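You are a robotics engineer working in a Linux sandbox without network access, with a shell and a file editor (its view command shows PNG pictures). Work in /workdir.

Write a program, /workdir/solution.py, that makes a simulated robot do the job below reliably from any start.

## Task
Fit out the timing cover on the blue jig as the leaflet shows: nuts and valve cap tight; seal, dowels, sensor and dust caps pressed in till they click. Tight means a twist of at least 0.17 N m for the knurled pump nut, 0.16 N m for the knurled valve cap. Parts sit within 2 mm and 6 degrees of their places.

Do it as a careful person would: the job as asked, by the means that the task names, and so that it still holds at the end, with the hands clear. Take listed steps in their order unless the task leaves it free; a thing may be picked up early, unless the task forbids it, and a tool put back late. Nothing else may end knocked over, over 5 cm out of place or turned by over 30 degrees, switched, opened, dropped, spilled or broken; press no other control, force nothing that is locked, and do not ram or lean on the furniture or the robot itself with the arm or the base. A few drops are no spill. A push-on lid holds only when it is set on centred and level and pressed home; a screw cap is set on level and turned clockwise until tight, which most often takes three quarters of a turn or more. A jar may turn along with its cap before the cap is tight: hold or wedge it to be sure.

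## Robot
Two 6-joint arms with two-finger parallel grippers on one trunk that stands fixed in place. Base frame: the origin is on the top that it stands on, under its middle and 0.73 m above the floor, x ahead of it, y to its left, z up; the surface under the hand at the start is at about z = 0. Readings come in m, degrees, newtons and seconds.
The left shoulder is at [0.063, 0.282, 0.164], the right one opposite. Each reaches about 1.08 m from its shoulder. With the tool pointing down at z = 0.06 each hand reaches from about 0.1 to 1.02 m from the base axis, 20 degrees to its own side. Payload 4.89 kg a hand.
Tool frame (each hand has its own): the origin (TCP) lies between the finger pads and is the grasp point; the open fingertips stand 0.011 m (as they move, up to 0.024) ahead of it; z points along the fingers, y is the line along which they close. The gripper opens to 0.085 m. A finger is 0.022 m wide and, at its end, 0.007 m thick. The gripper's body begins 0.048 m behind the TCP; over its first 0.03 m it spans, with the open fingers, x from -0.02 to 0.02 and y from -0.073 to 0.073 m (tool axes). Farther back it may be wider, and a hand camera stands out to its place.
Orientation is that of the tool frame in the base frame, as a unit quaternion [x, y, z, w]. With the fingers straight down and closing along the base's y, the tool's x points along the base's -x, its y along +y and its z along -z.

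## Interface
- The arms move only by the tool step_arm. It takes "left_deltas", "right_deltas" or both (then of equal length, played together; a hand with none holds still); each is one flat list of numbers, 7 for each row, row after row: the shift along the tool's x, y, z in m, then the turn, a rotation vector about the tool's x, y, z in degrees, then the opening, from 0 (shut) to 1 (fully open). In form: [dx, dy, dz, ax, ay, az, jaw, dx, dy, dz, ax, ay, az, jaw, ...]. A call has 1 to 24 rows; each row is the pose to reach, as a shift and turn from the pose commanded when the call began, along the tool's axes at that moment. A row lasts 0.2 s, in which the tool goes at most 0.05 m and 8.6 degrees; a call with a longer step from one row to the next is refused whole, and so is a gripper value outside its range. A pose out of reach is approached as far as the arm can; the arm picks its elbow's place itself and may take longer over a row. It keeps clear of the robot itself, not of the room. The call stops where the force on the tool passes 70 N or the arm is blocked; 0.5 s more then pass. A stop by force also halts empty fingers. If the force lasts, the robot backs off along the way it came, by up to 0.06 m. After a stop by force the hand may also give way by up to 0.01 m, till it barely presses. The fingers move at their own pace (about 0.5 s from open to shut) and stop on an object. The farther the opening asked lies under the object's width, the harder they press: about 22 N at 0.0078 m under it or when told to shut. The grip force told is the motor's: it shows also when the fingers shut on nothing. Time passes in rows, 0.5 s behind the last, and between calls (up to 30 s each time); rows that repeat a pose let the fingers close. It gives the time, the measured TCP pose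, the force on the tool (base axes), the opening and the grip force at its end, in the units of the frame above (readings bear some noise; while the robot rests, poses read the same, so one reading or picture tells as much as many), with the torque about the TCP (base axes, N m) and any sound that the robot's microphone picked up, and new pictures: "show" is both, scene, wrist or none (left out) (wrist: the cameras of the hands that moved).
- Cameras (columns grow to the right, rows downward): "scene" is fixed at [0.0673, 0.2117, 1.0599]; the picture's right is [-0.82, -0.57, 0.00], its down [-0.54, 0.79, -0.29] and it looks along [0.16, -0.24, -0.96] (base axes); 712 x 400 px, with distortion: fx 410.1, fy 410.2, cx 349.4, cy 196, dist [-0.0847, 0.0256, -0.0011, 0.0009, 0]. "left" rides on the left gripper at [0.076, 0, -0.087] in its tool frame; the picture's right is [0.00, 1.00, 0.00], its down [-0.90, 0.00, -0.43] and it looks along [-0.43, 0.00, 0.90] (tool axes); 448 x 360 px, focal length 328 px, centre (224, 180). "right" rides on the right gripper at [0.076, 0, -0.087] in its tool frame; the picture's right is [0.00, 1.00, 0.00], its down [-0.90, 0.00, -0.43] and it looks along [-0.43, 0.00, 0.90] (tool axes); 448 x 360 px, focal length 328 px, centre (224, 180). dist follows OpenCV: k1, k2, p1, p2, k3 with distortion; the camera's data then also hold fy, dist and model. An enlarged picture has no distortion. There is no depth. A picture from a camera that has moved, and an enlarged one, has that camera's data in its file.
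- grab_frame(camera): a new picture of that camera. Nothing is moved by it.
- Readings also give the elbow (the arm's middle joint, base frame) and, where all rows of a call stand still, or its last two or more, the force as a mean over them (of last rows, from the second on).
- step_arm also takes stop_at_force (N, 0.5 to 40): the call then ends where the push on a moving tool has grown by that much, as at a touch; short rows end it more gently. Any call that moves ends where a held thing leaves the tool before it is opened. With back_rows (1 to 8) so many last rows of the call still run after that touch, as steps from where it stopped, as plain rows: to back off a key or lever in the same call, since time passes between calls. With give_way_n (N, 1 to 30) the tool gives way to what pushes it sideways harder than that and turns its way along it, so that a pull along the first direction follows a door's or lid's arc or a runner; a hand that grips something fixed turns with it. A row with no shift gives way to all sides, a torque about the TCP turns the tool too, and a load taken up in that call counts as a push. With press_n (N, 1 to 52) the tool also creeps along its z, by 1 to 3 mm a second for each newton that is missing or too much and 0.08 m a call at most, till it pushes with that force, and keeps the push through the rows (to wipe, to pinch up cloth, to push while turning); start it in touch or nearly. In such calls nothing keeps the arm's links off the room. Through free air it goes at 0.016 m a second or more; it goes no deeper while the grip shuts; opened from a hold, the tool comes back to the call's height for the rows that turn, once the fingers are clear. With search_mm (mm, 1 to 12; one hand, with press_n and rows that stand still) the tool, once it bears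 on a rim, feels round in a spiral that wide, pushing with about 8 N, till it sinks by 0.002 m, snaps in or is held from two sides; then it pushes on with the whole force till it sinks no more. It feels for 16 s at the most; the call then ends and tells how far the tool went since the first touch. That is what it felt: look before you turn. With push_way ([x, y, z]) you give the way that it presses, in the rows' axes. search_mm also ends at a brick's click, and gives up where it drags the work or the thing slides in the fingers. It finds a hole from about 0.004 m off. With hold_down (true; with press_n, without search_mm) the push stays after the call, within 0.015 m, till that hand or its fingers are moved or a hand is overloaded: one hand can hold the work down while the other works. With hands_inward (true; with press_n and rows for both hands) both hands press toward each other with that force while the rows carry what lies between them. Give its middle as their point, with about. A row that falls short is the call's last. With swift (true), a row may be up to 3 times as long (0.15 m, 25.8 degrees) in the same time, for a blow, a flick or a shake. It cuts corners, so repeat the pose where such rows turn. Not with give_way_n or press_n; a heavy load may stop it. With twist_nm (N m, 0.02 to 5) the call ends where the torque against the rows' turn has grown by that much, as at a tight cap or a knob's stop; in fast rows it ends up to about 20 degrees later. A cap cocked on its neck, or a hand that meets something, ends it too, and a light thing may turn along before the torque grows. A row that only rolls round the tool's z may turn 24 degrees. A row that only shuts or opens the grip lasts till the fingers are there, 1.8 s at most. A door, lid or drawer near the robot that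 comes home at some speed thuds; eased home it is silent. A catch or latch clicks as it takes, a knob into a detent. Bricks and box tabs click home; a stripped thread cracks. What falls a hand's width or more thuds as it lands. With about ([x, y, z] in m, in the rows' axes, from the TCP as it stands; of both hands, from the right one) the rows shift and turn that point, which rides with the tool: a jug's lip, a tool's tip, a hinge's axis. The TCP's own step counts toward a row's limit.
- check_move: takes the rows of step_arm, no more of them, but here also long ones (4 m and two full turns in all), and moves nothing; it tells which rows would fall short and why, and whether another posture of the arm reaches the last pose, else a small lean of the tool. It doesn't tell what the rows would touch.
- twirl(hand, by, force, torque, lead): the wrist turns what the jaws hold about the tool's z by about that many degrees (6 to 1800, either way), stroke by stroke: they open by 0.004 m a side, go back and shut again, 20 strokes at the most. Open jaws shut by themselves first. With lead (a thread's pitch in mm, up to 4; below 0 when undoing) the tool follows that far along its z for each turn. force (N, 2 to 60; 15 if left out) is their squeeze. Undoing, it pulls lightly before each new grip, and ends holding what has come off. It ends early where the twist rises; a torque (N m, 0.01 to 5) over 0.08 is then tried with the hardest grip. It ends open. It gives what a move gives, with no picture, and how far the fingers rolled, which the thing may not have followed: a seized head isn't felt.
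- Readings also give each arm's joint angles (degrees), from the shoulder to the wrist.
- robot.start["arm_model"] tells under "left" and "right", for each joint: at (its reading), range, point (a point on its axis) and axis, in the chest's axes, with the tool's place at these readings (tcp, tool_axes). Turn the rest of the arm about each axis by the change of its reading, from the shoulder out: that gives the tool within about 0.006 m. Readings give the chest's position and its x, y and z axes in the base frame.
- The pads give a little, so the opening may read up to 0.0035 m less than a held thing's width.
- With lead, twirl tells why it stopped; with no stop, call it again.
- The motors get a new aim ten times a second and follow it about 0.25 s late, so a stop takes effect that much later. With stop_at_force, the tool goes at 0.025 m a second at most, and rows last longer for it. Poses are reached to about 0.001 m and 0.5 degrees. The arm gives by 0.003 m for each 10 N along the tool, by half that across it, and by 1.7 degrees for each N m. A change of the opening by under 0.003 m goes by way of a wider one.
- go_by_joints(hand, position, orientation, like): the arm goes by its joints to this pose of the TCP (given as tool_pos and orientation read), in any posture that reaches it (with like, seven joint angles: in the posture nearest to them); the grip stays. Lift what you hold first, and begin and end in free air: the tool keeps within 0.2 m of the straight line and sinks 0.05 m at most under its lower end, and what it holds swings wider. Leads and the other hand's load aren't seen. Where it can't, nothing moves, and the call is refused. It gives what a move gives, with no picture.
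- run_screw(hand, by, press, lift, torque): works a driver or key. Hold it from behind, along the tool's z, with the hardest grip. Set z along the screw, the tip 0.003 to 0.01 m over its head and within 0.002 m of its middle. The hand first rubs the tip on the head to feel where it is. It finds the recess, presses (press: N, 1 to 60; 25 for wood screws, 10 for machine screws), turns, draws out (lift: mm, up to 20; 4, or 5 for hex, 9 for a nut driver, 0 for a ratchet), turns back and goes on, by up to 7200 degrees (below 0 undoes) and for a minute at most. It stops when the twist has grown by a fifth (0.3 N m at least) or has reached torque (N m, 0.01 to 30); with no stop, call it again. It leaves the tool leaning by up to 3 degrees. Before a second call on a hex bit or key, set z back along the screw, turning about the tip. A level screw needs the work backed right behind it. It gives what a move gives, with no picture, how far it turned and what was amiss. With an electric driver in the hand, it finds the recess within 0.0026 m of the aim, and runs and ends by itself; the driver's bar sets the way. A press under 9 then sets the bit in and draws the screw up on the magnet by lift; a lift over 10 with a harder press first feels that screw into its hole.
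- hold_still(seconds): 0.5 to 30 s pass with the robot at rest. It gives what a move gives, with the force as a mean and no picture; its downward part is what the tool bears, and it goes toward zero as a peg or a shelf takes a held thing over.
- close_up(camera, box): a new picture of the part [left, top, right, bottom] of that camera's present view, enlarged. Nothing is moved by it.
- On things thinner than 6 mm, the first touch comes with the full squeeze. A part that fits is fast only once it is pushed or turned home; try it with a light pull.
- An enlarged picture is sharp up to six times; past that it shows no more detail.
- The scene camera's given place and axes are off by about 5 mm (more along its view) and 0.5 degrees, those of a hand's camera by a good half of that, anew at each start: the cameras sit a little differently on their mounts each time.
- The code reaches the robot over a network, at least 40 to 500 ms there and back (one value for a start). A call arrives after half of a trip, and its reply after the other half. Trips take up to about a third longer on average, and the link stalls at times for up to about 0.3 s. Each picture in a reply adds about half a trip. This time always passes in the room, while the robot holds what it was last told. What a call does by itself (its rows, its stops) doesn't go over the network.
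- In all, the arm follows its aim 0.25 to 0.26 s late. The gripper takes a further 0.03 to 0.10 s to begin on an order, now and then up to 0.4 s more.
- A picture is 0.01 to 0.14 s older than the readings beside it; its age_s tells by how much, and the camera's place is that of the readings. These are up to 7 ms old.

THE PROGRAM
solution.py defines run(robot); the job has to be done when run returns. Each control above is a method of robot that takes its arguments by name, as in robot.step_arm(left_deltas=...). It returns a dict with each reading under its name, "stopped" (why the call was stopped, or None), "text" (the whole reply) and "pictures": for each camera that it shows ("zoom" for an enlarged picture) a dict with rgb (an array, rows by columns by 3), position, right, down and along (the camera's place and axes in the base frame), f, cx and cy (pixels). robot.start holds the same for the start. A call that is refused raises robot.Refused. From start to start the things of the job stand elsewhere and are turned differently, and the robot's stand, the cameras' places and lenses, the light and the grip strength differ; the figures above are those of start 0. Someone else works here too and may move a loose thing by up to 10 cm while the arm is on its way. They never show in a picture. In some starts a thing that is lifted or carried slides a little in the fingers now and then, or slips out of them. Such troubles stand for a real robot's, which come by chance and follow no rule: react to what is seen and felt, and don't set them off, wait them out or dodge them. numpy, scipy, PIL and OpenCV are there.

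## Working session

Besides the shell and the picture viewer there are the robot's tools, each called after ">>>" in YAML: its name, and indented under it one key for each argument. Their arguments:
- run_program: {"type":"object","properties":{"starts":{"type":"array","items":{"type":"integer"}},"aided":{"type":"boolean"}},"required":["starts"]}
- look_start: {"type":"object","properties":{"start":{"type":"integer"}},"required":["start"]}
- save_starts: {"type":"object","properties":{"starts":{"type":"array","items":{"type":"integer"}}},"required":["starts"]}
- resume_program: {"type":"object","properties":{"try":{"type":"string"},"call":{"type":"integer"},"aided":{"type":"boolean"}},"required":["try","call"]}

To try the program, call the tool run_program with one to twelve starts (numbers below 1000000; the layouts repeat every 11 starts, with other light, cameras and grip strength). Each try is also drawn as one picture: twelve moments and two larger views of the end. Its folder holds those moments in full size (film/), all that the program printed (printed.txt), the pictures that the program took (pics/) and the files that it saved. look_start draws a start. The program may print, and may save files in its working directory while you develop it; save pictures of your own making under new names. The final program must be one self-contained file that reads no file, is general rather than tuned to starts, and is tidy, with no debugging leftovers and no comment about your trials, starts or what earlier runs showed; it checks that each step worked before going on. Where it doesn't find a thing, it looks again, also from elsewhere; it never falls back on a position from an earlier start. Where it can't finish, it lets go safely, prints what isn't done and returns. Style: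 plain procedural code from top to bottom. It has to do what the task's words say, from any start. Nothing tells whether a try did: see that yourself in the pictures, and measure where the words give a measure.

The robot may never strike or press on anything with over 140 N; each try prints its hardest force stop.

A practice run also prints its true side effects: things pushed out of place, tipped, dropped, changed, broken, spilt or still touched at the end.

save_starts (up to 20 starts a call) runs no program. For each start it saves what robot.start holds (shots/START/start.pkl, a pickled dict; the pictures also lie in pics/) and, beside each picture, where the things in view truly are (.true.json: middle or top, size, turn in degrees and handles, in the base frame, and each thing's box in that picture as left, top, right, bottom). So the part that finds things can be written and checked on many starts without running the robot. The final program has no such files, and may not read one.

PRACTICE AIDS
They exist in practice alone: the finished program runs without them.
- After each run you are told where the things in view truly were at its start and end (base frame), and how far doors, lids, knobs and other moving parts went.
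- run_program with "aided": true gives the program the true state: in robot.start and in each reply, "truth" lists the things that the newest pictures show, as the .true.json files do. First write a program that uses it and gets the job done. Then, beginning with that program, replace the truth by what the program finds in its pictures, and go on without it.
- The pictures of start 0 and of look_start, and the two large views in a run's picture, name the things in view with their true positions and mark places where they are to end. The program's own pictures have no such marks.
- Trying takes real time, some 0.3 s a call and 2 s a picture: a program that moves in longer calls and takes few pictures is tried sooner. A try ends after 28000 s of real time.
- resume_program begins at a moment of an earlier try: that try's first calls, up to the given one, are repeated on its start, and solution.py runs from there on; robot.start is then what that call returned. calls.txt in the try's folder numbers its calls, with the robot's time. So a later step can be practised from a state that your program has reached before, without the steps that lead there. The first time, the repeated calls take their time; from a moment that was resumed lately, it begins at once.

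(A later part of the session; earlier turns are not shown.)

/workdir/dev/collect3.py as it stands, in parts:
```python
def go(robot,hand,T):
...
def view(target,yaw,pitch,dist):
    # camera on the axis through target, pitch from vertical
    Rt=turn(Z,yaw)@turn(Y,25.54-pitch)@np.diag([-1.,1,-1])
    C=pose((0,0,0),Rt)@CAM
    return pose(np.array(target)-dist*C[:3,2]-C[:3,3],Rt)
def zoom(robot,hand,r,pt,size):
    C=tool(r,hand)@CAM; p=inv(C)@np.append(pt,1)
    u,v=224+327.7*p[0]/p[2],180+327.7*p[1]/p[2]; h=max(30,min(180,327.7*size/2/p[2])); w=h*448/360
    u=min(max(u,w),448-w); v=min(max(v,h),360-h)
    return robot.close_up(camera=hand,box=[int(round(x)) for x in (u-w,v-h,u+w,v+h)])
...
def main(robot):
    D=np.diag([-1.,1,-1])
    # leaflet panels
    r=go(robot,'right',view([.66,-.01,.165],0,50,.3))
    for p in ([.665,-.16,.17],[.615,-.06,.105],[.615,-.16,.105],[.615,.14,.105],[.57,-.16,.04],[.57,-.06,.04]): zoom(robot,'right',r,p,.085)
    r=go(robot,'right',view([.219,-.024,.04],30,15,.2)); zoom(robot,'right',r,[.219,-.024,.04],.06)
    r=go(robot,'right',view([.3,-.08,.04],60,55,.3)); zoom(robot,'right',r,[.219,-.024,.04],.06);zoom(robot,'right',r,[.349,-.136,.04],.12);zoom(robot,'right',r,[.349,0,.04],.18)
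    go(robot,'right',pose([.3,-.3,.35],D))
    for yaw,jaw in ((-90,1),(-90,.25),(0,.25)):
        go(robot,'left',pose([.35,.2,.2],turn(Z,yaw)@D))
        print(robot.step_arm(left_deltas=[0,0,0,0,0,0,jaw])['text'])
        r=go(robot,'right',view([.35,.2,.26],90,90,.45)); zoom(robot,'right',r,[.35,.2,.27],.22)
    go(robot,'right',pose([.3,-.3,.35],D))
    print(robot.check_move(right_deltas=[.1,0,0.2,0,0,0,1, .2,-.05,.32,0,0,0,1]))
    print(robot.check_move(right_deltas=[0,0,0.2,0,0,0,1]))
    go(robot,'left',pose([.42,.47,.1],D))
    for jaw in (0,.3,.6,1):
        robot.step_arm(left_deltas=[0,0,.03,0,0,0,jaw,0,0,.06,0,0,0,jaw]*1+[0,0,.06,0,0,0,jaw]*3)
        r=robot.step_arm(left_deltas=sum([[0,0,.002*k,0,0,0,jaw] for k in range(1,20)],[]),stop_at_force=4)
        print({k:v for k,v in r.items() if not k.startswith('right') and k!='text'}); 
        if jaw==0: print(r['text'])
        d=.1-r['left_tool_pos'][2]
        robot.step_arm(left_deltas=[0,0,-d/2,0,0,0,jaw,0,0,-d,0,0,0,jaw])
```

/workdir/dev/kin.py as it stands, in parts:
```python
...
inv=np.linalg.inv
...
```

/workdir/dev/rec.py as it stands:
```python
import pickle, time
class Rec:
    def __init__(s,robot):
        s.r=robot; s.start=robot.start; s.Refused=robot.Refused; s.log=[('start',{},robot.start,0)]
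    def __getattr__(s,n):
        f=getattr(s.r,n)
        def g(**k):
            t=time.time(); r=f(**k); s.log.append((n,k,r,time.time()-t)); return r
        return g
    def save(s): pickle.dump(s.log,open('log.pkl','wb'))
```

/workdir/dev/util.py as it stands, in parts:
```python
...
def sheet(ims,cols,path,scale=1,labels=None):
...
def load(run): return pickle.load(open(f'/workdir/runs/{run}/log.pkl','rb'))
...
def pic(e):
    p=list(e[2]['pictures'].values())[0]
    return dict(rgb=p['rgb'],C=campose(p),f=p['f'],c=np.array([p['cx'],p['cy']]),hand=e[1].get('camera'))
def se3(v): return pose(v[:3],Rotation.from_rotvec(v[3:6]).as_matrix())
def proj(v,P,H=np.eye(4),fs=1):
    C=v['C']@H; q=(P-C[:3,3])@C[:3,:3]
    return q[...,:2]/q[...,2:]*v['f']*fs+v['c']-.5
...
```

View /workdir/pics/b.png

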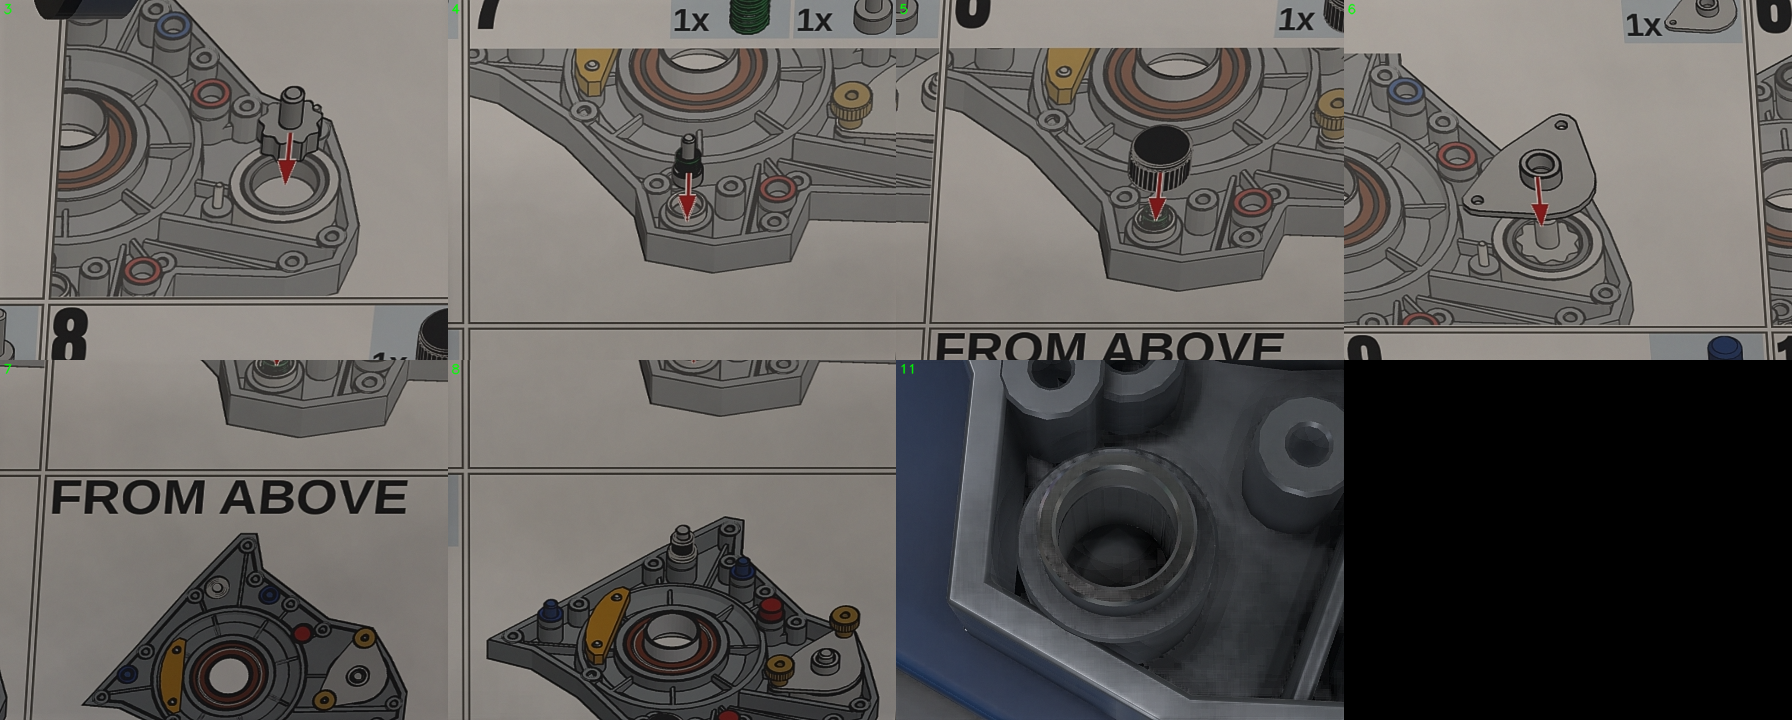

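```bash
cd /workdir; python3 - <<'EOF'
s=open('dev/collect3.py').read()
a=s.index("    # leaflet panels"); b=s.index("    r=go(robot,'right',view([.3,-.08,.04],60,55,.3))")
s=s[:a]+s[b:].replace("view([.3,-.08,.04],60,55,.3)","view([.3,-.05,.04],110,50,.28)")
s=s.replace("def zoom(robot,hand,r,pt,size):\n","def zoom(robot,hand,r,pt,size):\n    if r is None: return\n").replace("view([.35,.2,.26],90,90,.45)","view([.35,.2,.26],90,88,.33)")
open('dev/collect3.py','w').write(s)
EOF
cat dev/kin.py dev/rec.py dev/collect3.py > solution.py
```

```text
(no output)
```

>>> run_program:
  starts: [17]
  aided: true

```text
start 17: the program ran to its end; ended at 60 s after 43 calls; force stops 0; side effects: none; picture: runs/006_start17/film.png
truly, at the start (base frame, m): pump liner middle [0.198, -0.251, 0.02], turned -142.0 degrees; pump rotor middle [0.315, -0.31, 0.037], turned 126.0 degrees; pump flange middle [0.435, -0.244, 0.024], turned -4.0 degrees; chain guide middle [0.272, 0.441, 0.007], turned -38.0 degrees; valve piston middle [0.331, -0.22, 0.021], turned -143.0 degrees; valve spring middle [0.155, -0.171, 0.014], turned 95.0 degrees; crank seal middle [0.25, 0.161, 0.027], turned -163.0 degrees; knurled valve cap middle [0.229, -0.144, 0.025], turned 91.0 degrees; blued dowel middle [0.529, 0.272, 0.013], turned 7.0 degrees; blued dowel middle [0.519, 0.236, 0.013], turned -87.0 degrees; dust cap middle [0.055, 0.102, 0.011], turned 49.0 degrees; dust cap middle [0.521, 0.337, 0.011], turned -149.0 degrees; knurled pump nut middle [0.313, -0.419, 0.013], turned -37.0 degrees; knurled pump nut middle [0.386, -0.442, 0.013], turned -63.0 degrees; leaflet middle [0.637, -0.01, 0.133], turned -90.0 degrees; parts board middle [0.338, 0.3, 0.008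], turned -90.0 degrees
truly, at the end (base frame, m): pump liner middle [0.198, -0.251, 0.02], turned -142.0 degrees; pump rotor middle [0.315, -0.31, 0.037], turned 126.0 degrees; pump flange middle [0.435, -0.244, 0.024], turned -4.0 degrees; valve piston middle [0.331, -0.22, 0.021], turned -143.0 degrees; valve spring middle [0.155, -0.171, 0.014], turned 95.0 degrees; crank seal middle [0.25, 0.161, 0.027], turned -163.0 degrees; crank sensor middle [0.055, 0.293, 0.022], turned 155.0 degrees; knurled valve cap middle [0.229, -0.144, 0.025], turned 91.0 degrees; blued dowel middle [0.529, 0.272, 0.013], turned 7.0 degrees; blued dowel middle [0.519, 0.236, 0.013], turned -87.0 degrees; dust cap middle [0.055, 0.102, 0.011], turned 49.0 degrees; dust cap middle [0.521, 0.337, 0.011], turned -149.0 degrees; knurled pump nut middle [0.313, -0.419, 0.013], turned -37.0 degrees; knurled pump nut middle [0.386, -0.442, 0.013], turned -63.0 degrees; parts board middle [0.338, 0.3, 0.008], turned -90.0 degrees; parts board middle [0.338, -0.32, 0.008], turned -90.0 degrees
eft hand)': "the force on the tool changed by as much as was asked; the commanded pose now lies on the row's line, as far along as the tool got", 'truth': [{'name': 'pump liner', 'centre': [0.198, -0.251, 0.02], 'size': [0.053, 0.053, 0.018], 'yaw': -142.0, 'tilt': 26, 'foot_top_z': [-0.004, 0.043]}, {'name': 'pump rotor', 'centre': [0.315, -0.31, 0.037], 'size': [0.04, 0.039, 0.044], 'yaw': 126.0, 'tilt': 0, 'foot_top_z': [0.015, 0.059]}, {'name': 'pump flange', 'centre': [0.435, -0.244, 0.024], 'size': [0.076, 0.095, 0.018], 'yaw': -4.0, 'tilt': 0, 'foot_top_z': [0.015, 0.033]}, {'name': 'chain guide', 'centre': [0.272, 0.441, 0.007], 'size': [0.025, 0.093, 0.014], 'yaw': -38.0, 'tilt': 0, 'foot_top_z':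 [0.0, 0.014]}, {'name': 'valve piston', 'centre': [0.331, -0.22, 0.021], 'size': [0.019, 0.019, 0.042], 'yaw': -143.0, 'tilt': 0, 'foot_top_z': [0.0, 0.042]}, {'name': 'valve spring', 'centre': [0.155, -0.171, 0.014], 'size': [0.016, 0.016, 0.028], 'yaw': 95.0, 'tilt': 0, 'foot_top_z': [0.0, 0.028]}, {'name': 'crank seal', 'centre': [0.25, 0.161, 0.027], 'size': [0.083, 0.083, 0.03], 'yaw': -163.0, 'tilt': 0, 'foot_top_z': [0.012, 0.042]}, {'name': 'knurled valve cap', 'centre': [0.229, -0.144, 0.025], 'size': [0.036, 0.036, 0.025], 'yaw': 91.0, 'tilt': 0, 'foot_top_z': [0.012, 0.037]}, {'name': 'blued dowel', 'centre': [0.529, 0.272, 0.013], 'size': [0.012, 0.012, 0.026], 'yaw': 7.0, 'tilt': 0, 'foot_top_z': [0.0, 0.026]}, {'name': 'blued dowel', 'centre': [0.519, 0.236, 0.013], 'size': [0.012, 0.012, 0.026], 'yaw': -87.0, 'tilt': 0, 'foot_top_z': [0.0, 0.026]}, {'name': 'dust cap', 'centre': [0.055, 0.102, 0.011], 'size': [0.021, 0.021, 0.022], 'yaw': 49.0, 'tilt': 0, 'foot_top_z': [0.0, 0.022]}, {'name': 'dust cap', 'centre': [0.521, 0.337, 0.011], 'size': [0.021, 0.021, 0.022], 'yaw': -149.0, 'tilt': 0, 'foot_top_z': [0.0, 0.022]}, {'name': 'knurled pump nut', 'centre': [0.313, -0.419, 0.013], 'size': [0.025, 0.025, 0.026], 'yaw': -37.0, 'tilt': 0, 'foot_top_z': [0.0, 0.026]}, {'name': 'knurled pump nut', 'centre': [0.386, -0.442, 0.013], 'size': [0.025, 0.025, 0.026], 'yaw': -63.0, 'tilt': 0, 'foot_top_z': [0.0, 0.026]}, {'name': 'parts board', 'centre': [0.338, 0.3, 0.008], 'size': [0.16, 0.28, 0.015], 'yaw': -90.0, 'tilt': 0, 'foot_top_z': [0.0, 0.015]}, {'name': 'parts board', 'centre': [0.338, -0.32, 0.008], 'size': [0.16, 0.28, 0.015], 'yaw': -90.0, 'tilt': 0, 'foot_top_z': [0.0, 0.015]}], 'pictures': {}}
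end 1797947733.982435 63.93207049369812
```

```bash
cd /workdir; grep -v -E "^(right_|chest|left_[jeot])" runs/006*/printed.txt | cut -c1-520; cd dev; python3 -c "
from util import *
L=load(f'006_start17')
P=[(f'{i}',(255*(pic(e)['rgb'][::-1,::-1]/255)**.6).astype(np.uint8)) for i,e in enumerate(L) if e[0]=='close_up']
sheet([p[1] for p in P],3,'../pics/b.png',1.2,labels=[p[0] for p in P])
"
```

```text
begin 1797947670.050365
t: 13.6
left_contact_force: [-1.0, -0.5, 0.1]
left_mean force: [0.32, -0.13, -0.11]
left_gripper_width: 0.085
left_grasp_force: 0.1
left joints allow a turn about the tool's z of: [100.0, -250.0]
t: 20.6
left_contact_force: [0.3, 0.3, -0.2]
left_mean force: [-0.16, 0.12, -0.19]
left_gripper_width: 0.0213
left_grasp_force: 0.1
left joints allow a turn about the tool's z of: [100.0, -250.0]
t: 27.6
left_contact_force: [0.4, 0.0, -1.1]
left_mean force: [-0.02, -0.07, 0.37]
left_gripper_width: 0.0213
left_grasp_force: 0.1
left joints allow a turn about the tool's z of: [190.0, -160.0]
{'stopped': None, 'text': "right hand would fall short: row 1, 2 (row 1: the arm would meet the robot's body; short by 0.006 m and 0.0 degrees; no clear posture reaches the last pose from here)", 'right hand would fall short': "row 1, 2 (row 1: the arm would meet the robot's body; short by 0.006 m and 0.0 degrees; no clear posture reaches the last pose from here)", 'truth': [{'name': 'pump liner', 'centre': [0.198, -0.251, 0.02], 'size': [0.053, 0.053, 0.018], 'yaw': -142.0, 'tilt': 26, 'foot_top_z': [-0.004, 0.043
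{'stopped': None, 'text': 'every row is in reach', 'every row is in reach': '', 'truth': [{'name': 'pump liner', 'centre': [0.198, -0.251, 0.02], 'size': [0.053, 0.053, 0.018], 'yaw': -142.0, 'tilt': 26, 'foot_top_z': [-0.004, 0.043]}, {'name': 'pump rotor', 'centre': [0.315, -0.31, 0.037], 'size': [0.04, 0.039, 0.044], 'yaw': 126.0, 'tilt': 0, 'foot_top_z': [0.015, 0.059]}, {'name': 'pump flange', 'centre': [0.435, -0.244, 0.024], 'size': [0.076, 0.095, 0.018], 'yaw': -4.0, 'tilt': 0, 'foot_top_z': [0.015, 0.033]}
{'stopped': "stopped in row 10 (left hand): the force on the tool changed by as much as was asked; the commanded pose now lies on the row's line, as far along as the tool got", 't': 41.0, 'left_tool_pos': [0.4208, 0.4695, 0.024], 'left_orientation': [0.002, 1.0, -0.001, -0.001], 'left_contact_force': [0.5, 0.2, 1.4], 'left_torque': [-0.01, -0.05, 0.02], 'left_gripper_width': 0.0, 'left_grasp_force': 26.7, 'left_joint angles': [-29.4, 2.2, 0.0, 143.2, 145.3, 90.0, -29.6], 'left_elbow': [0.0799, 0.4228, 0.5891], "lef
t: 41.0
left_contact_force: [0.5, 0.2, 1.4]
left_gripper_width: 0.0
left_grasp_force: 26.7
left joints allow a turn about the tool's z of: [140.0, -200.0]
stopped in row 10 (left hand): the force on the tool changed by as much as was asked; the commanded pose now lies on the row's line, as far along as the tool got
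{'stopped': "stopped in row 10 (left hand): the force on the tool changed by as much as was asked; the commanded pose now lies on the row's line, as far along as the tool got", 't': 46.4, 'left_tool_pos': [0.42, 0.47, 0.0239], 'left_orientation': [0.002, 1.0, 0.0, -0.001], 'left_contact_force': [0.2, 0.1, -0.2], 'left_torque': [0.02, -0.02, 0.03], 'left_gripper_width': 0.0261, 'left_grasp_force': 0.1, 'left_joint angles': [-29.6, 2.1, 0.0, 143.3, 145.3, 90.0, -29.8], 'left_elbow': [0.0765, 0.4242, 0.5899], "left jo
{'stopped': "stopped in row 12 (left hand): the force on the tool changed by as much as was asked; the commanded pose now lies on the row's line, as far along as the tool got", 't': 52.2, 'left_tool_pos': [0.42, 0.4699, 0.0209], 'left_orientation': [0.002, 1.0, 0.0, 0.0], 'left_contact_force': [0.3, -0.4, 0.4], 'left_torque': [0.01, 0.02, 0.0], 'left_gripper_width': 0.0507, 'left_grasp_force': 0.1, 'left_joint angles': [-29.5, 2.7, 0.0, 143.5, 146.1, 90.0, -29.7], 'left_elbow': [0.0824, 0.4243, 0.5916], "left joint
{'stopped': "stopped in row 17 (left hand): the force on the tool changed by as much as was asked; the commanded pose now lies on the row's line, as far along as the tool got", 't': 59.0, 'left_tool_pos': [0.4201, 0.4699, 0.0111], 'left_orientation': [0.002, 1.0, 0.0, 0.0], 'left_contact_force': [0.5, 0.5, 0.6], 'left_torque': [-0.03, -0.01, -0.04], 'left_gripper_width': 0.0847, 'left_grasp_force': 0.4, 'left_joint angles': [-29.5, 4.6, 0.0, 144.1, 148.6, 90.0, -29.7], 'left_elbow': [0.0929, 0.4311, 0.5856], "left 
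end 1797947733.982435 63.93207049369812
```

View /workdir/pics/b.png

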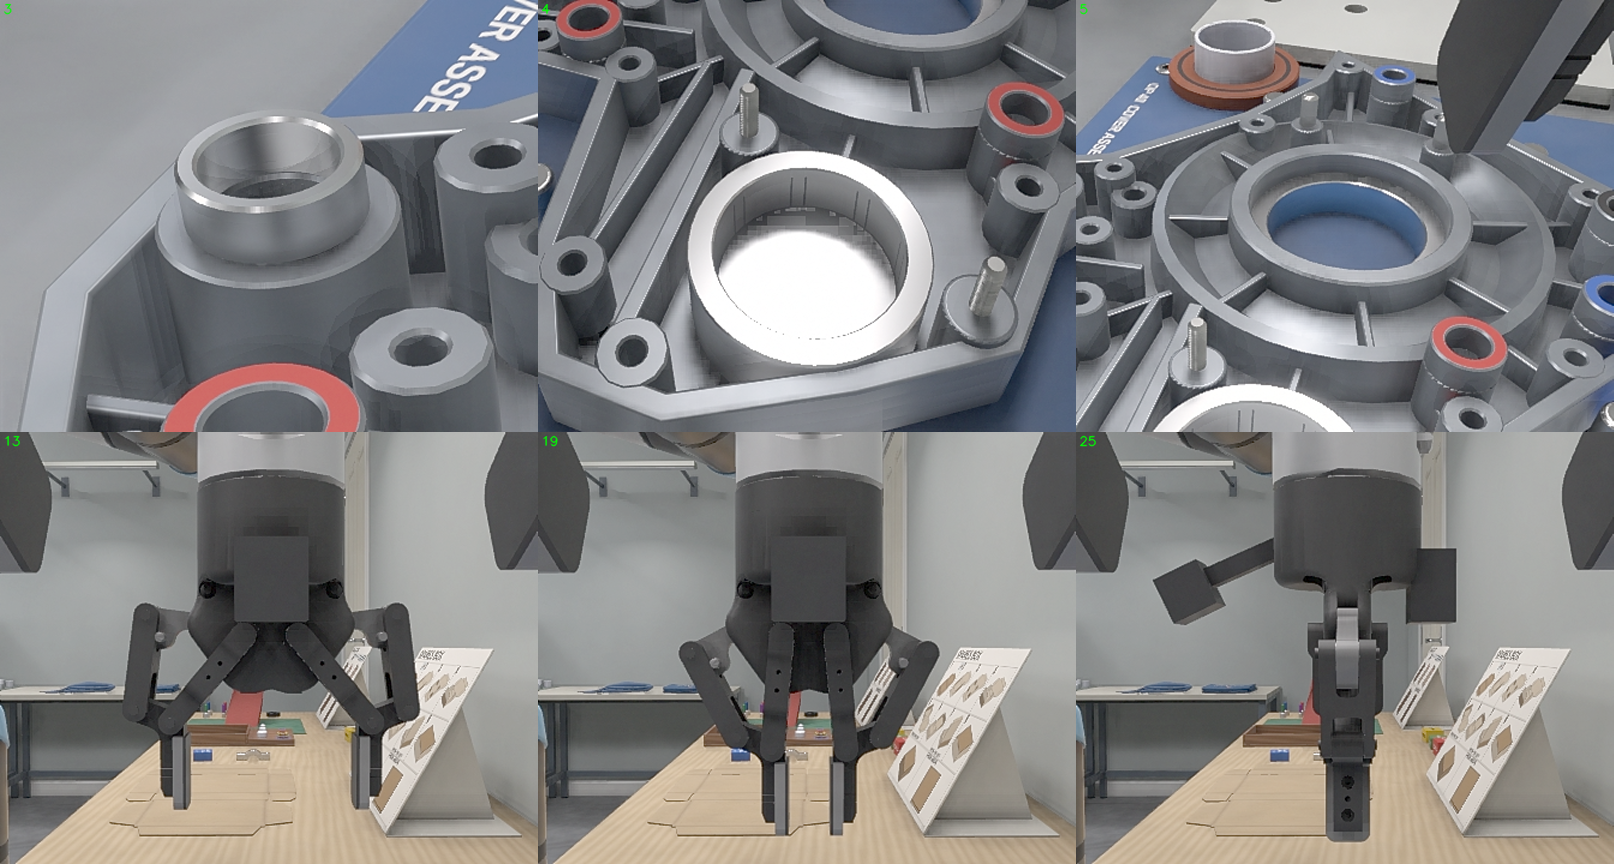

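```bash
cd /workdir/dev; python3 -c "
from util import *
L=load('003_start17'); v=pic(L[5]); H0=se3(np.load('he17.npy')); x=np.load('ba1.npy'); H=se3(x[:6]); C=v['C']@H
def back(u,w,z):
    uv=proj(v,np.array([.36-(w-660)*.00025,-.01-(u-720)*.00025,.045]),H0); d=C[:3,:3]@np.r_[(uv+.5-v['c'])/v['f']/(1+x[12]),1]
    return tuple(int(round(a)) for a in ((C[:3,3]+d*(z-C[2,3])/d[2])[:2]-x[18:20])*1000)
print([back(*p,.0405) for p in [(645,28), (722,28), (759,192), (1063,430), (1256,474), (1437,785), (1437,920), (1321,1000), (1048,1058), (1048,1216), (873,1304), (697,1304), (627,1161), (392,970), (192,858), (33,843)]])
print([back(*p,.012) for p in [(22,25),(1432,1303),(1366,1240),(87,1243),(1362,88)]])
print([back(*p,.034) for p in [(955,869),(1350,860),(932,938),(1280,952),(891,980),(925,1240)]])
"
cd /workdir; cat > src/10_head.py <<'EOF'
"""Fits out the timing cover on the blue jig, in the order of its leaflet.

The hand cameras find the jig and are calibrated on the cover's own features. Each part is then found by its shape
and colour, stood upright if need be, carried to its seat, set in, pressed or screwed home, and checked.
Poses are 4 x 4 matrices in the base frame, in metres; the tables of dimensions are in millimetres.
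"""
import functools
import itertools
import math

import cv2
import numpy as np
from scipy import ndimage
from scipy.spatial.transform import Rotation

MM = 0.001
X, Y, Z = np.eye(3)

# The robot. The figures are those of the right arm; the left one is its mirror image.
HANDS = ("right", "left")
MIRROR = {"right": np.eye(4), "left": np.diag([1.0, -1.0, 1.0, 1.0])}
SHOULDER = np.array([0.06, -0.42, 0.164])
UPPER_ARM, FOREARM, WRIST_ASIDE, WRIST_AHEAD, TOOL_LENGTH = 0.425, 0.392, 0.134, 0.1, 0.242
JOINT_RANGE = np.radians([(-150, 150), (-90, 100), (14, 161), (-60, 268), (25, 155), (-170, 170)])
PARKED = np.radians([-80, -20, 105, 85, 90, 0])
POST = np.array([(0, 0, 0.02, 0.055), (0, 0, 0.07, 0.05), (0, 0, 0.12, 0.05)]
                + [(-0.04 - 0.015 * k, 0, 0.12 + 0.05 * k, 0.04) for k in range(12)])
FULL_WIDTH = 0.085
DOWN = np.diag([-1.0, 1.0, -1.0, 1.0])
MOUNT = np.array([[0, -0.90283, -0.43, 0.0764], [1, 0, 0, 0], [0, -0.43, 0.90283, -0.0866], [0, 0, 0, 1]])
FOCAL, PICTURE = 327.7, np.array([448, 360])

# The work station, measured from the point of the bench under the cover's crank bore.
JIG = [(-162, -207), (182, -207), (182, 173), (-162, 173)]
COVER = [(170, 3), (170, -17), (129, -26), (69, -103), (58, -152), (-21, -198), (-55, -198), (-75, -168),
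         (-90, -99), (-130, -99), (-152, -55), (-152, -10), (-116, 7), (-68, 67), (-39, 117), (-36, 157)]
BOLT_BOSSES = [(158, -7), (118, -19), (88, -60), (57, -98), (-34, -185), (-61, -168), (-83, -89), (-122, -86),
               (-108, -4), (-57, 58), (-26, 139), (30, 94), (98, 45), (-98, -50)]
BOSSES = [(x, y, 40.6, 8.7, 4.05) for x, y in BOLT_BOSSES] + [  # x, y, top, outer radius, inner radius
    (0, 0, 42.2, 50, 42.5), (0, -142, 43.2, 34, 27.3), (-130, -30, 51, 12.6, 10.4), (108, 22, 51, 12.9, 8.8),
    (99, -36, 50.7, 11.1, 6.3), (2, 112, 50.7, 11.1, 6.3), (52, -76, 50.8, 12, 7.4), (-102, -82, 50.8, 12, 7.4)]
STUMPS = [(47, -145, 43, 9.5), (-30, -108, 43, 9.5), (47, -145, 63.5, 3), (-30, -108, 63.5, 3),  # x, y, top, radius
          (32, 60, 42.5, 7.5), (-32, 60, 42.5, 7.5), (32, 60, 59, 3.5), (-32, 60, 59, 3.5), (-130, -30, 41, 17),
          (-95, -12, 34, 10), (76, 88, 34, 6.5), (104, -75, 34, 6.5), (-58, 100, 34, 6.5), (-92, -142, 34, 6.5),
          (-144, -189, 14, 7), (-144, 155, 14, 7), (164, -189, 14, 7), (164, 155, 14, 7)]
JIG_TOP, COVER_FLOOR, COVER_TOP, DISH_TOP, DISH_RADIUS = 12, 22, 40.6, 36, 84
LEAFLET_FOOT, LEAFLET_RUN, LEAFLET_TOP, LEAFLET_SIDES, WALL = 190, 135, 270, (-232, 198), 400
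BENCH_SIDES = (-560, 580)
BOARD, BOARD_TOP = [(-140, -80), (140, -80), (140, 80), (-140, 80)], 15

# Maps of the bench have rows along x and columns along y.
MAP_CORNER, MAP_SIZE = np.array([-0.3, -1.4]), np.array([1.3, 2.8])

# Colours as ranges of ln(red / green), ln(green / blue) and ln(brightness / that of the bench).
COLOURS = {
    "red": [(0.85, 9), (-0.5, 0.6), (-9, 9)],
    "brown": [(0.45, 1.2), (0.05, 0.7), (-9, 9)],
    "yellow": [(0.12, 0.7), (0.5, 9), (-9, 9)],
    "green": [(-9, -0.3), (0.1, 9), (-9, 9)],
    "blue": [(-9, -0.25), (-9, -0.35), (-9, 9)],
    "black": [(-0.25, 0.25), (-0.25, 0.25), (-9, -0.55)],
    "steel": [(-0.2, 0.1), (-0.25, 0.1), (-0.8, 9)],
}

# The parts, each with its foot at z = 0.
#   profile: its turned outline (radius, z), from the foot up the outside
#   band:    width, lowest and highest z of the stretch that the fingers hold
#   tips:    where the fingertips should end when they come from above
#   travel:  how far it goes in after it has met the mouth of its seat
#   drop:    how much of that it may go by itself, where the fingers cannot follow
#   fix:     how it is made fast
PARTS = {
    "crank seal": dict(
        colour="brown", band=(49, 10.5, 30), tips=12, travel=10, drop=0, fix="press",
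        profile=[(22, 0), (40.5, 0), (41.5, 1), (41.5, 9.2), (40.7, 10), (24.5, 10), (24.5, 30), (22, 30), (22, 0)]),
    "chain guide": dict(
        colour="yellow", band=(24.7, 0, 14), tips=3, travel=16, drop=3, fix="lay",
        plate=[(-43.7, -12.4), (43.7, -12.4), (46.2, -5), (40.8, 1.9), (31.2, 7), (16.8, 11.1), (0, 12.3),
               (-16.8, 11.1), (-31.2, 7), (-40.8, 1.9), (-46.2, -5)],
        thickness=14, holes=[(32, -3.4, 4.4), (-32, -3.4, 4.4)], repeat=360, azimuths=(0, 180)),
    "pump liner": dict(
        colour="steel", band=(53.2, 1, 17), tips=7, travel=18, drop=14, fix="lay", reversible=True,
        profile=[(22, 0), (25.6, 0), (26.6, 1), (26.6, 17), (25.6, 18), (22, 18), (21, 17), (21, 1), (22, 0)]),
    "pump rotor": dict(
        colour="steel", band=(13.8, 18, 42), tips=24, travel=18, drop=0, fix="lay",
        plate=[((18.3 - 1.7 * math.cos(9 * a)) * math.cos(a), (18.3 - 1.7 * math.cos(9 * a)) * math.sin(a))
               for a in np.radians(np.arange(0, 360, 4))],
        thickness=17.5, repeat=40, profile=[(8, 17.5), (6.9, 17.5), (6.9, 42), (4.9, 44), (0, 44)]),
    "pump flange": dict(
        colour="steel", band=(25, 5.5, 17.5), tips=6.2, travel=25, drop=0, fix="lay",
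        plate=[(55.6, -0.2), (52.3, 4.3), (19.1, 26.3), (10, 30.9), (-30, 43.1), (-35.3, 41.3), (-38.6, 36.8),
               (-38.6, 31.2), (-30.9, -10), (-26.3, -19.1), (-19.1, -26.3), (-10, -30.9), (0, -32.5), (10, -30.9),
               (19.1, -27.4), (52.3, -10.3), (55.6, -5.8)],
        thickness=5, holes=[(47, -3, 3.8), (-30, 34, 3.8)], repeat=360,
        profile=[(13.5, 5), (12.5, 5), (12.5, 17.5), (12, 18), (8.4, 18), (7.6, 17.2), (7.6, 0), (8.6, 0)]),
    "pump nut": dict(
        colour="yellow", band=(25, 14.5, 25.2), tips=12, travel=15, drop=0, fix="screw", torque=0.17,
        profile=[(3.4, 0), (6.4, 0), (7, 0.6), (7, 14), (11.8, 14), (12.5, 14.7), (12.5, 25.2), (11.6, 26),
                 (3.9, 26), (3.4, 25.4), (3.4, 0)]),
    "valve piston": dict(
        colour="steel", band=(8.4, 11, 41), tips=30, travel=30, drop=8, fix="lay",
        profile=[(0, 0), (8.5, 0), (9.5, 1), (9.5, 10), (8.6, 11), (4.2, 11), (4.2, 40.6), (2.9, 42), (0, 42)]),
    "valve spring": dict(
        colour="green", band=(15.4, 1, 27), tips=17, travel=30, drop=14, fix="lay", reversible=True,
        profile=[(5.6, 0), (7, 0), (7.6, 0.8), (7.6, 27.2), (7, 28), (5.6, 28), (5.6, 0)]),
    "valve cap": dict(
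        colour="black", band=(35.6, 1, 24), tips=8, travel=10, drop=0, fix="screw", torque=0.16,
        profile=[(0, 22), (13.4, 22), (13.4, 0), (17, 0), (17.8, 0.8), (17.8, 20.5), (17.4, 23.8), (16.4, 25),
                 (0, 25)]),
    "dowel": dict(
        colour="blue", band=(11.6, 1, 24.4), tips=12.5, travel=10, drop=0, fix="press",
        profile=[(0, 0), (4.8, 0), (5.8, 1), (5.8, 9.8), (5.6, 10), (5.8, 10.2), (5.8, 24.4), (4.2, 26), (0, 26)]),
    "crank sensor": dict(
        colour="black", band=(19.6, 15, 33), tips=16.5, travel=10, drop=0, fix="press",
        profile=[(0, 0), (6.8, 0), (7.8, 1), (7.8, 10), (11.7, 10), (12.3, 10.6), (12.3, 14.4), (11.7, 15),
                 (9.8, 15), (9.8, 33), (7.8, 35), (5.8, 35), (5.8, 42.3), (5.1, 43), (0, 43)]),
    "dust cap": dict(
        colour="red", band=(21, 9.6, 21), tips=10.8, travel=9, drop=0, fix="press",
        profile=[(0, 0), (5.9, 0), (6.9, 1), (6.9, 9), (9.9, 9), (10.5, 9.6), (10.5, 21), (9.5, 22), (0, 22)]),
}

# The leaflet's steps: each part, the place of its foot on the cover, and the parts that must be in before it.
STEPS = [
    ("crank seal", (0, 0, 32), ()),
    ("chain guide", (0, 63.4, 42.5), ()),
    ("pump liner", (0, -142, 25), ()),
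    ("pump rotor", (0, -142, 25), ("pump liner",)),
    ("pump flange", (0, -142, 43), ("pump rotor",)),
    ("pump nut", (47, -145, 48), ("pump flange",)),
    ("pump nut", (-30, -108, 48), ("pump flange",)),
    ("valve piston", (-130, -30, 20), ()),
    ("valve spring", (-130, -30, 31), ("valve piston",)),
    ("valve cap", (-130, -30, 41), ("valve spring",)),
    ("dowel", (99, -36, 41), ()),
    ("dowel", (2, 112, 41), ()),
    ("crank sensor", (108, 22, 41), ()),
    ("dust cap", (52, -76, 42), ()),
    ("dust cap", (-102, -82, 42), ()),
]


# ---------------------------------------------------------------------------------------------------- geometry

def unit(vectors):
    vectors = np.asarray(vectors, float)
    return vectors / (np.linalg.norm(vectors, axis=-1, keepdims=True) + 1e-12)


def shift(offset):
    pose = np.eye(4)
    pose[:3, 3] = offset
    return pose


def spin(rotation_vector):
    pose = np.eye(4)
    pose[:3, :3] = cv2.Rodrigues(np.asarray(rotation_vector, float))[0]
    return pose


def turn(axis, degrees):
    return spin(unit(axis) * math.radians(degrees))


def inverse(pose):
    return np.linalg.inv(pose)


def moved(pose, points):
    return np.asarray(points) @ pose[:3, :3].T + pose[:3, 3]


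def rotation_of(pose):
    return Rotation.from_matrix(pose[:3, :3]).as_rotvec()


def about(point, motion):
    return shift(point) @ motion @ shift(-np.asarray(point))


def angle_between(a, b):
    return math.degrees(math.acos(np.clip(unit(a) @ unit(b), -1, 1)))


def swing(a, b):
    """The shortest turn that takes direction a to direction b."""
    axis = np.cross(a, b)
    return turn(axis if np.linalg.norm(axis) > 1e-9 else Y, angle_between(a, b))


def distance(a, b):
    return float(np.linalg.norm(np.asarray(a) - b))


def level_points(outline, z):
    """Points in metres from an outline and a height in millimetres."""
    return np.column_stack([outline, np.full(len(outline), z)]) * MM


def circle(x, y, radius, count=48):
    angles = np.arange(count) * 2 * math.pi / count
    return np.column_stack([x + radius * np.cos(angles), y + radius * np.sin(angles)])


def subdivided(outline, spacing):
    corners = np.array(outline, float)
    return np.vstack([np.linspace(a, b, math.ceil(distance(a, b) / spacing), endpoint=False)
                      for a, b in zip(corners, np.roll(corners, -1, axis=0))])


# ------------------------------------------------------------------------------------------------ part shapes

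def skins_of(part):
    """The part's surfaces, each a stack of closed rings of points."""
    skins = []
    if "plate" in part:
        plate, top = subdivided(part["plate"], 3), part["thickness"]
        skins.append([level_points(plate * size, z) for size, z in ((0, 0), (1, 0), (1, top), (0, top))])
        for x, y, r in part.get("holes", ()):
            skins.append([level_points(circle(x, y, r + lip, 24), z) for lip, z in ((1, top), (0, top), (0, 0), (1, 0))])
    if "profile" in part:
        profile = part["profile"]
        profile = profile + profile[1:2] if profile[0] == profile[-1] else profile
        skins.append([level_points(circle(0, 0, r), z) for r, z in profile])
    return [np.array(skin) for skin in skins]


def edges_of(skin):
    """Short pieces of a skin's edges; each row holds the middle, the run and the normals of the two faces."""
    ahead = np.roll(skin, -1, axis=1)
    normals = unit(np.cross(ahead[:-1] - skin[1:], ahead[1:] - skin[:-1]))
    rows = [np.stack([(skin + ahead)[1:-1] / 2, (ahead - skin)[1:-1], normals[:-1], normals[1:]], 2).reshape(-1, 4, 3)]
    for low, high, normal in zip(skin, skin[1:], normals):
        count = math.ceil(abs(high[0, 2] - low[0, 2]) / (1.5 * MM))
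        for k in range(count):
            run = (high - low) / count
            rows.append(np.stack([low + (k + 0.5) * run, run, normal, np.roll(normal, 1, axis=0)], 1))
    return np.vstack(rows)


@functools.cache
def shape_of(name):
    """The part's edges, its solid as voxels, and points on its surface with their normals."""
    skins, grain = skins_of(PARTS[name]), 0.5 * MM
    corners = np.vstack([skin.reshape(-1, 3) for skin in skins])
    low, high = corners.min(0) - 3.5 * grain, corners.max(0) + 4 * grain
    solid = np.zeros(np.ceil((high - low) / grain).astype(int), bool)
    for k, skin in itertools.product(range(solid.shape[2]), skins):
        z = low[2] + k * grain
        for a, b in zip(skin, skin[1:]):
            if (a[0, 2] < z) != (b[0, 2] < z):
                ring = (a + (b - a) * (z - a[0, 2]) / (b[0, 2] - a[0, 2]) - low) / grain
                layer = np.zeros(solid.shape[:2], np.uint8)
                solid[:, :, k] ^= cv2.fillPoly(layer, [np.int32(ring[:, 1::-1] * 16)], 1, shift=4) > 0
    core = ndimage.binary_erosion(solid)
    crust = np.random.default_rng(0).permutation(np.argwhere(solid & ~core))
    slopes = np.stack(np.gradient(ndimage.gaussian_filter(solid.astype(np.float32), 1)), -1)
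    edges = np.vstack([edges_of(skin) for skin in skins])
    height = corners[:, 2].max()
    return dict(edges=edges, creases=(edges[:, 2] * edges[:, 3]).sum(1) < 0.8, core=core, low=low, grain=grain,
                surface=low + crust * grain, normals=-unit(slopes[tuple(crust.T)]), height=height,
                middle=Z * height / 2, radius=np.linalg.norm(corners - Z * height / 2, axis=1).max())


def is_inside(shape, points):
    index = np.clip(np.rint((points - shape["low"]) / shape["grain"]).astype(int), 0, np.array(shape["core"].shape) - 1)
    return shape["core"][index[..., 0], index[..., 1], index[..., 2]]


def is_exposed(shape, points, eye):
    """Which points of a part the part itself does not hide from an eye in its own frame."""
    steps = np.arange(1.0 * MM, 2 * shape["radius"], 1.2 * MM)
    return ~is_inside(shape, points[:, None] + unit(eye - points)[:, None] * steps[:, None]).any(1)


def middle_of(name, pose):
    return moved(pose, shape_of(name)["middle"])


# ------------------------------------------------------------------------------------------------- height maps

def cells_of(points, cell=MM):
    index = ((np.asarray(points)[..., :2] - MAP_CORNER) / cell + 0.5).astype(int)
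    index = np.clip(index, 0, np.rint(MAP_SIZE / cell).astype(int) - 1)
    return index[..., 0], index[..., 1]


def blank_map(cell=MM):
    return np.zeros(np.rint(MAP_SIZE / cell).astype(int), np.float32)


def map_points(heights, cell):
    rows, columns = np.indices(heights.shape)
    return np.stack([MAP_CORNER[0] + rows * cell, MAP_CORNER[1] + columns * cell, heights], -1)


def paint(heights, pose, outline, top):
    rows, columns = cells_of(moved(pose, level_points(outline, 0)))
    cv2.fillPoly(heights, [np.column_stack([columns, rows]).astype(np.int32)], top * MM)


def ground_map(cover, boards):
    """Heights of all that is not a part: boards, jig, cover, leaflet, wall and the stations to either side."""
    heights = blank_map()
    for board in boards:
        paint(heights, board, BOARD, BOARD_TOP)
    paint(heights, cover, JIG, JIG_TOP)
    paint(heights, cover, COVER, COVER_TOP)
    heights[cv2.erode(heights, np.ones((11, 11))) > COVER_FLOOR * MM] = COVER_FLOOR * MM
    paint(heights, cover, circle(0, 0, DISH_RADIUS), DISH_TOP)
    for x, y, top, radius, *_ in sorted(BOSSES + STUMPS, key=lambda boss: boss[2]):
        paint(heights, cover, circle(x, y, radius), top)
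    x, y, _ = np.moveaxis(moved(inverse(cover), map_points(heights, MM)) / MM, -1, 0)
    beyond = (y < BENCH_SIDES[0] - 20) | (y > BENCH_SIDES[1] + 100)
    sloped = (x > LEAFLET_FOOT) & (beyond | (y > LEAFLET_SIDES[0]) & (y < LEAFLET_SIDES[1]))
    heights[sloped] = np.minimum((x[sloped] - LEAFLET_FOOT) / LEAFLET_RUN, 1) * LEAFLET_TOP * MM + 5 * MM
    heights[beyond] = np.maximum(heights[beyond], np.where(abs(y[beyond]) > 720, 0.12, 0.045))
    heights[x > WALL] = 2.0
    return heights


def with_parts(heights, parts):
    heights = heights.copy()
    for part in parts:
        points = moved(part["pose"], shape_of(part["name"])["surface"])
        np.maximum.at(heights, cells_of(points), points[:, 2].astype(np.float32))
    return heights


def gap_under(heights, points):
    return float((points[..., 2] - heights[cells_of(points)]).min())


EOF
cat > src/30_vision.py <<'EOF'
# ---------------------------------------------------------------------------------------------------- pictures

def project(view, points):
    """Pixel positions (x, y) of points in a view."""
    local = (points - view["camera"][:3, 3]) @ view["camera"][:3, :3]
    return local[..., :2] / np.maximum(local[..., 2:], 1e-3) * view["f"] + view["centre"] - 0.5


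def sample(image, pixels):
    """The image's values at pixel positions; zero outside it."""
    if not pixels.size:
        return np.zeros(pixels.shape[:-1] + image.shape[2:], image.dtype)
    grid = np.clip(pixels, -9, 9999).astype(np.float32).reshape(len(pixels), -1, 2)
    return cv2.remap(image, grid, None, cv2.INTER_LINEAR).reshape(pixels.shape[:-1] + image.shape[2:])


def open_mask(view, width, balls):
    """1 where neither the fingers nor the robot's own body fill the picture."""
    coarse = (np.stack(np.meshgrid(*[np.arange(n // 8) for n in PICTURE]), -1) + 0.5) * 8
    rays = unit(np.dstack([(coarse - view["centre"]) / view["f"], np.ones(coarse.shape[:2])]))
    centres = moved(inverse(view["camera"]), balls[:, :3])
    ahead = rays @ centres.T
    blocked = ((ahead > 0) & ((centres ** 2).sum(1) - ahead ** 2 < balls[:, 3] ** 2)).any(2)
    mask = cv2.resize(np.float32(~blocked), tuple(PICTURE.tolist()), interpolation=cv2.INTER_NEAREST)
    for box in finger_boxes(width):
        corners = project(view, moved(view["tool"], list(itertools.product(*box))))
        cv2.fillConvexPoly(mask, cv2.convexHull(np.int32(np.clip(corners, -9999, 9999))), 0)
    return mask


def calibrated(job, view):
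    """The view with what is now known of its camera's true mounting, lens and colour cast."""
    lens = job["lens"][view["hand"]]
    return dict(view, camera=view["tool"] @ lens["mount"], f=view["given f"] * lens["scale"], grey=lens["grey"])


def colour_match(view, colour):
    """How well each pixel agrees with one of COLOURS, from 0 to 1."""
    logs = np.log((view["rgb"] + 3) / (view["grey"] + 3))
    features = (logs[..., 0] - logs[..., 1], logs[..., 1] - logs[..., 2], logs.max(2))
    margin = np.min([np.minimum(value - low, high - value) for value, (low, high) in zip(features, COLOURS[colour])], 0)
    return np.clip(0.5 + margin / 0.12, 0, 1).astype(np.float32)


def patch_of(view, point, radius, grain):
    """The piece of a view around a point, with pixels no finer than grain, and its edges; None if not in view.

    "edges" holds each pixel's squared contrast as a vector at twice the edge's angle; "marks" is the same, scaled so
    that any clear edge counts about 1.
    """
    depth = (point - view["camera"][:3, 3]) @ view["camera"][:3, 2]
    if depth < 0.03:
        return None
    middle, half = project(view, point), radius / depth * view["f"] + 4
    low, high = np.clip([middle - half, middle + half], 0, PICTURE).astype(int)
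    scale = min(depth / view["f"] / grain, 1.0)
    if (high - low).min() * scale < 12:
        return None
    rgb, mask = (cv2.resize(view[key][low[1]:high[1], low[0]:high[0]], None, fx=scale, fy=scale,
                            interpolation=cv2.INTER_AREA) for key in ("rgb", "open"))
    if rgb.shape[:2] == (high[1] - low[1], high[0] - low[0]):
        scale = 1.0
    tones = cv2.GaussianBlur(np.sqrt(rgb / view["grey"] + 0.05), (0, 0), 0.6)
    dx, dy = (cv2.Scharr(tones, -1, *order, scale=1 / 32) for order in ((1, 0), (0, 1)))
    edges = np.dstack([(dx * dx - dy * dy).sum(2), 2 * (dx * dy).sum(2)])
    energy = (dx * dx + dy * dy).sum(2, keepdims=True)
    floor = np.clip(20 * np.percentile(energy, 25), 0.014 ** 2, 0.035 ** 2)
    return dict(view, rgb=rgb, open=mask, f=view["f"] * scale, centre=(view["centre"] - low) * scale,
                edges=edges, marks=np.float32(edges / (energy + floor)), grain=depth / view["f"] / scale)


def patches_of(views, point, radius, grain):
    return [patch for patch in (patch_of(view, point, radius, grain) for view in views) if patch]


def in_sight(view, points, heights):
    """Which points show in a view: inside the picture and hidden neither by the robot nor by the height map."""
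    steps = np.array([4, 8, 12, 17, 23, 30, 40, 55, 80, 120, 170, 230]) * MM
    path = points[:, None] + unit(view["camera"][:3, 3] - points)[:, None] * steps[:, None]
    hidden = (path[..., 2] + 2 * MM < heights[cells_of(path)]).any(1)
    return ~hidden & (sample(view["open"], project(view, points)) > 0.99)


# ------------------------------------------------------------------------------------------------ fitting edges

def edges_in_view(name, pose, view):
    """Middles and runs of the edge pieces that a part turns to a camera, and which of them are its outline."""
    shape, eye = shape_of(name), moved(inverse(pose), view["camera"][:3, 3])
    edges = shape["edges"]
    facing = np.einsum("nkc,nc->nk", edges[:, 2:], eye - edges[:, 0]) > 0
    outline = facing[:, 0] != facing[:, 1]
    chosen = np.flatnonzero(outline | shape["creases"] & facing[:, 0])
    chosen = chosen[is_exposed(shape, edges[chosen, 0], eye)]
    return moved(pose, edges[chosen, 0]), edges[chosen, 1] @ pose[:3, :3].T, outline[chosen]


def faces_in_view(name, pose, view, count):
    shape, eye = shape_of(name), moved(inverse(pose), view["camera"][:3, 3])
    points = shape["surface"][:count]
    points = points[(shape["normals"][:count] * unit(eye - points)).sum(1) > 0.35]
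    return moved(pose, points[is_exposed(shape, points, eye)])


def drawn(view, points, runs):
    """Pixel position, unit normal and length of each edge piece."""
    pixels = project(view, points)
    along = project(view, points + runs) - pixels
    return pixels, unit(along[:, ::-1] * (1, -1)), np.linalg.norm(along, axis=1)


def doubled(normals):
    return np.column_stack([normals[:, 0] ** 2 - normals[:, 1] ** 2, 2 * normals[:, 0] * normals[:, 1]])


def nearest_edges(patch, pixels, normals, reach):
    """For each drawn piece, how far along its normal the likeliest edge in the picture lies, and how clear it is."""
    offsets = np.arange(-math.ceil(2 * reach) - 1, math.ceil(2 * reach) + 2) / 2
    line = pixels[:, None] + offsets[:, None] * normals[:, None]
    strength, marks = (np.maximum(np.einsum("nkc,nc->nk", sample(patch[key], line), doubled(normals)), 0)
                       for key in ("edges", "marks"))
    strength = ndimage.gaussian_filter1d(np.sqrt(strength), 0.8, axis=1, mode="nearest")
    before, here, after = strength[:, :-2], strength[:, 1:-1], strength[:, 2:]
    marks = marks[:, 1:-1] * ((here > before) & (here >= after))
    best = np.arange(len(pixels)), (marks * np.sqrt(here) * np.exp(-(offsets[1:-1] / reach) ** 2)).argmax(1)
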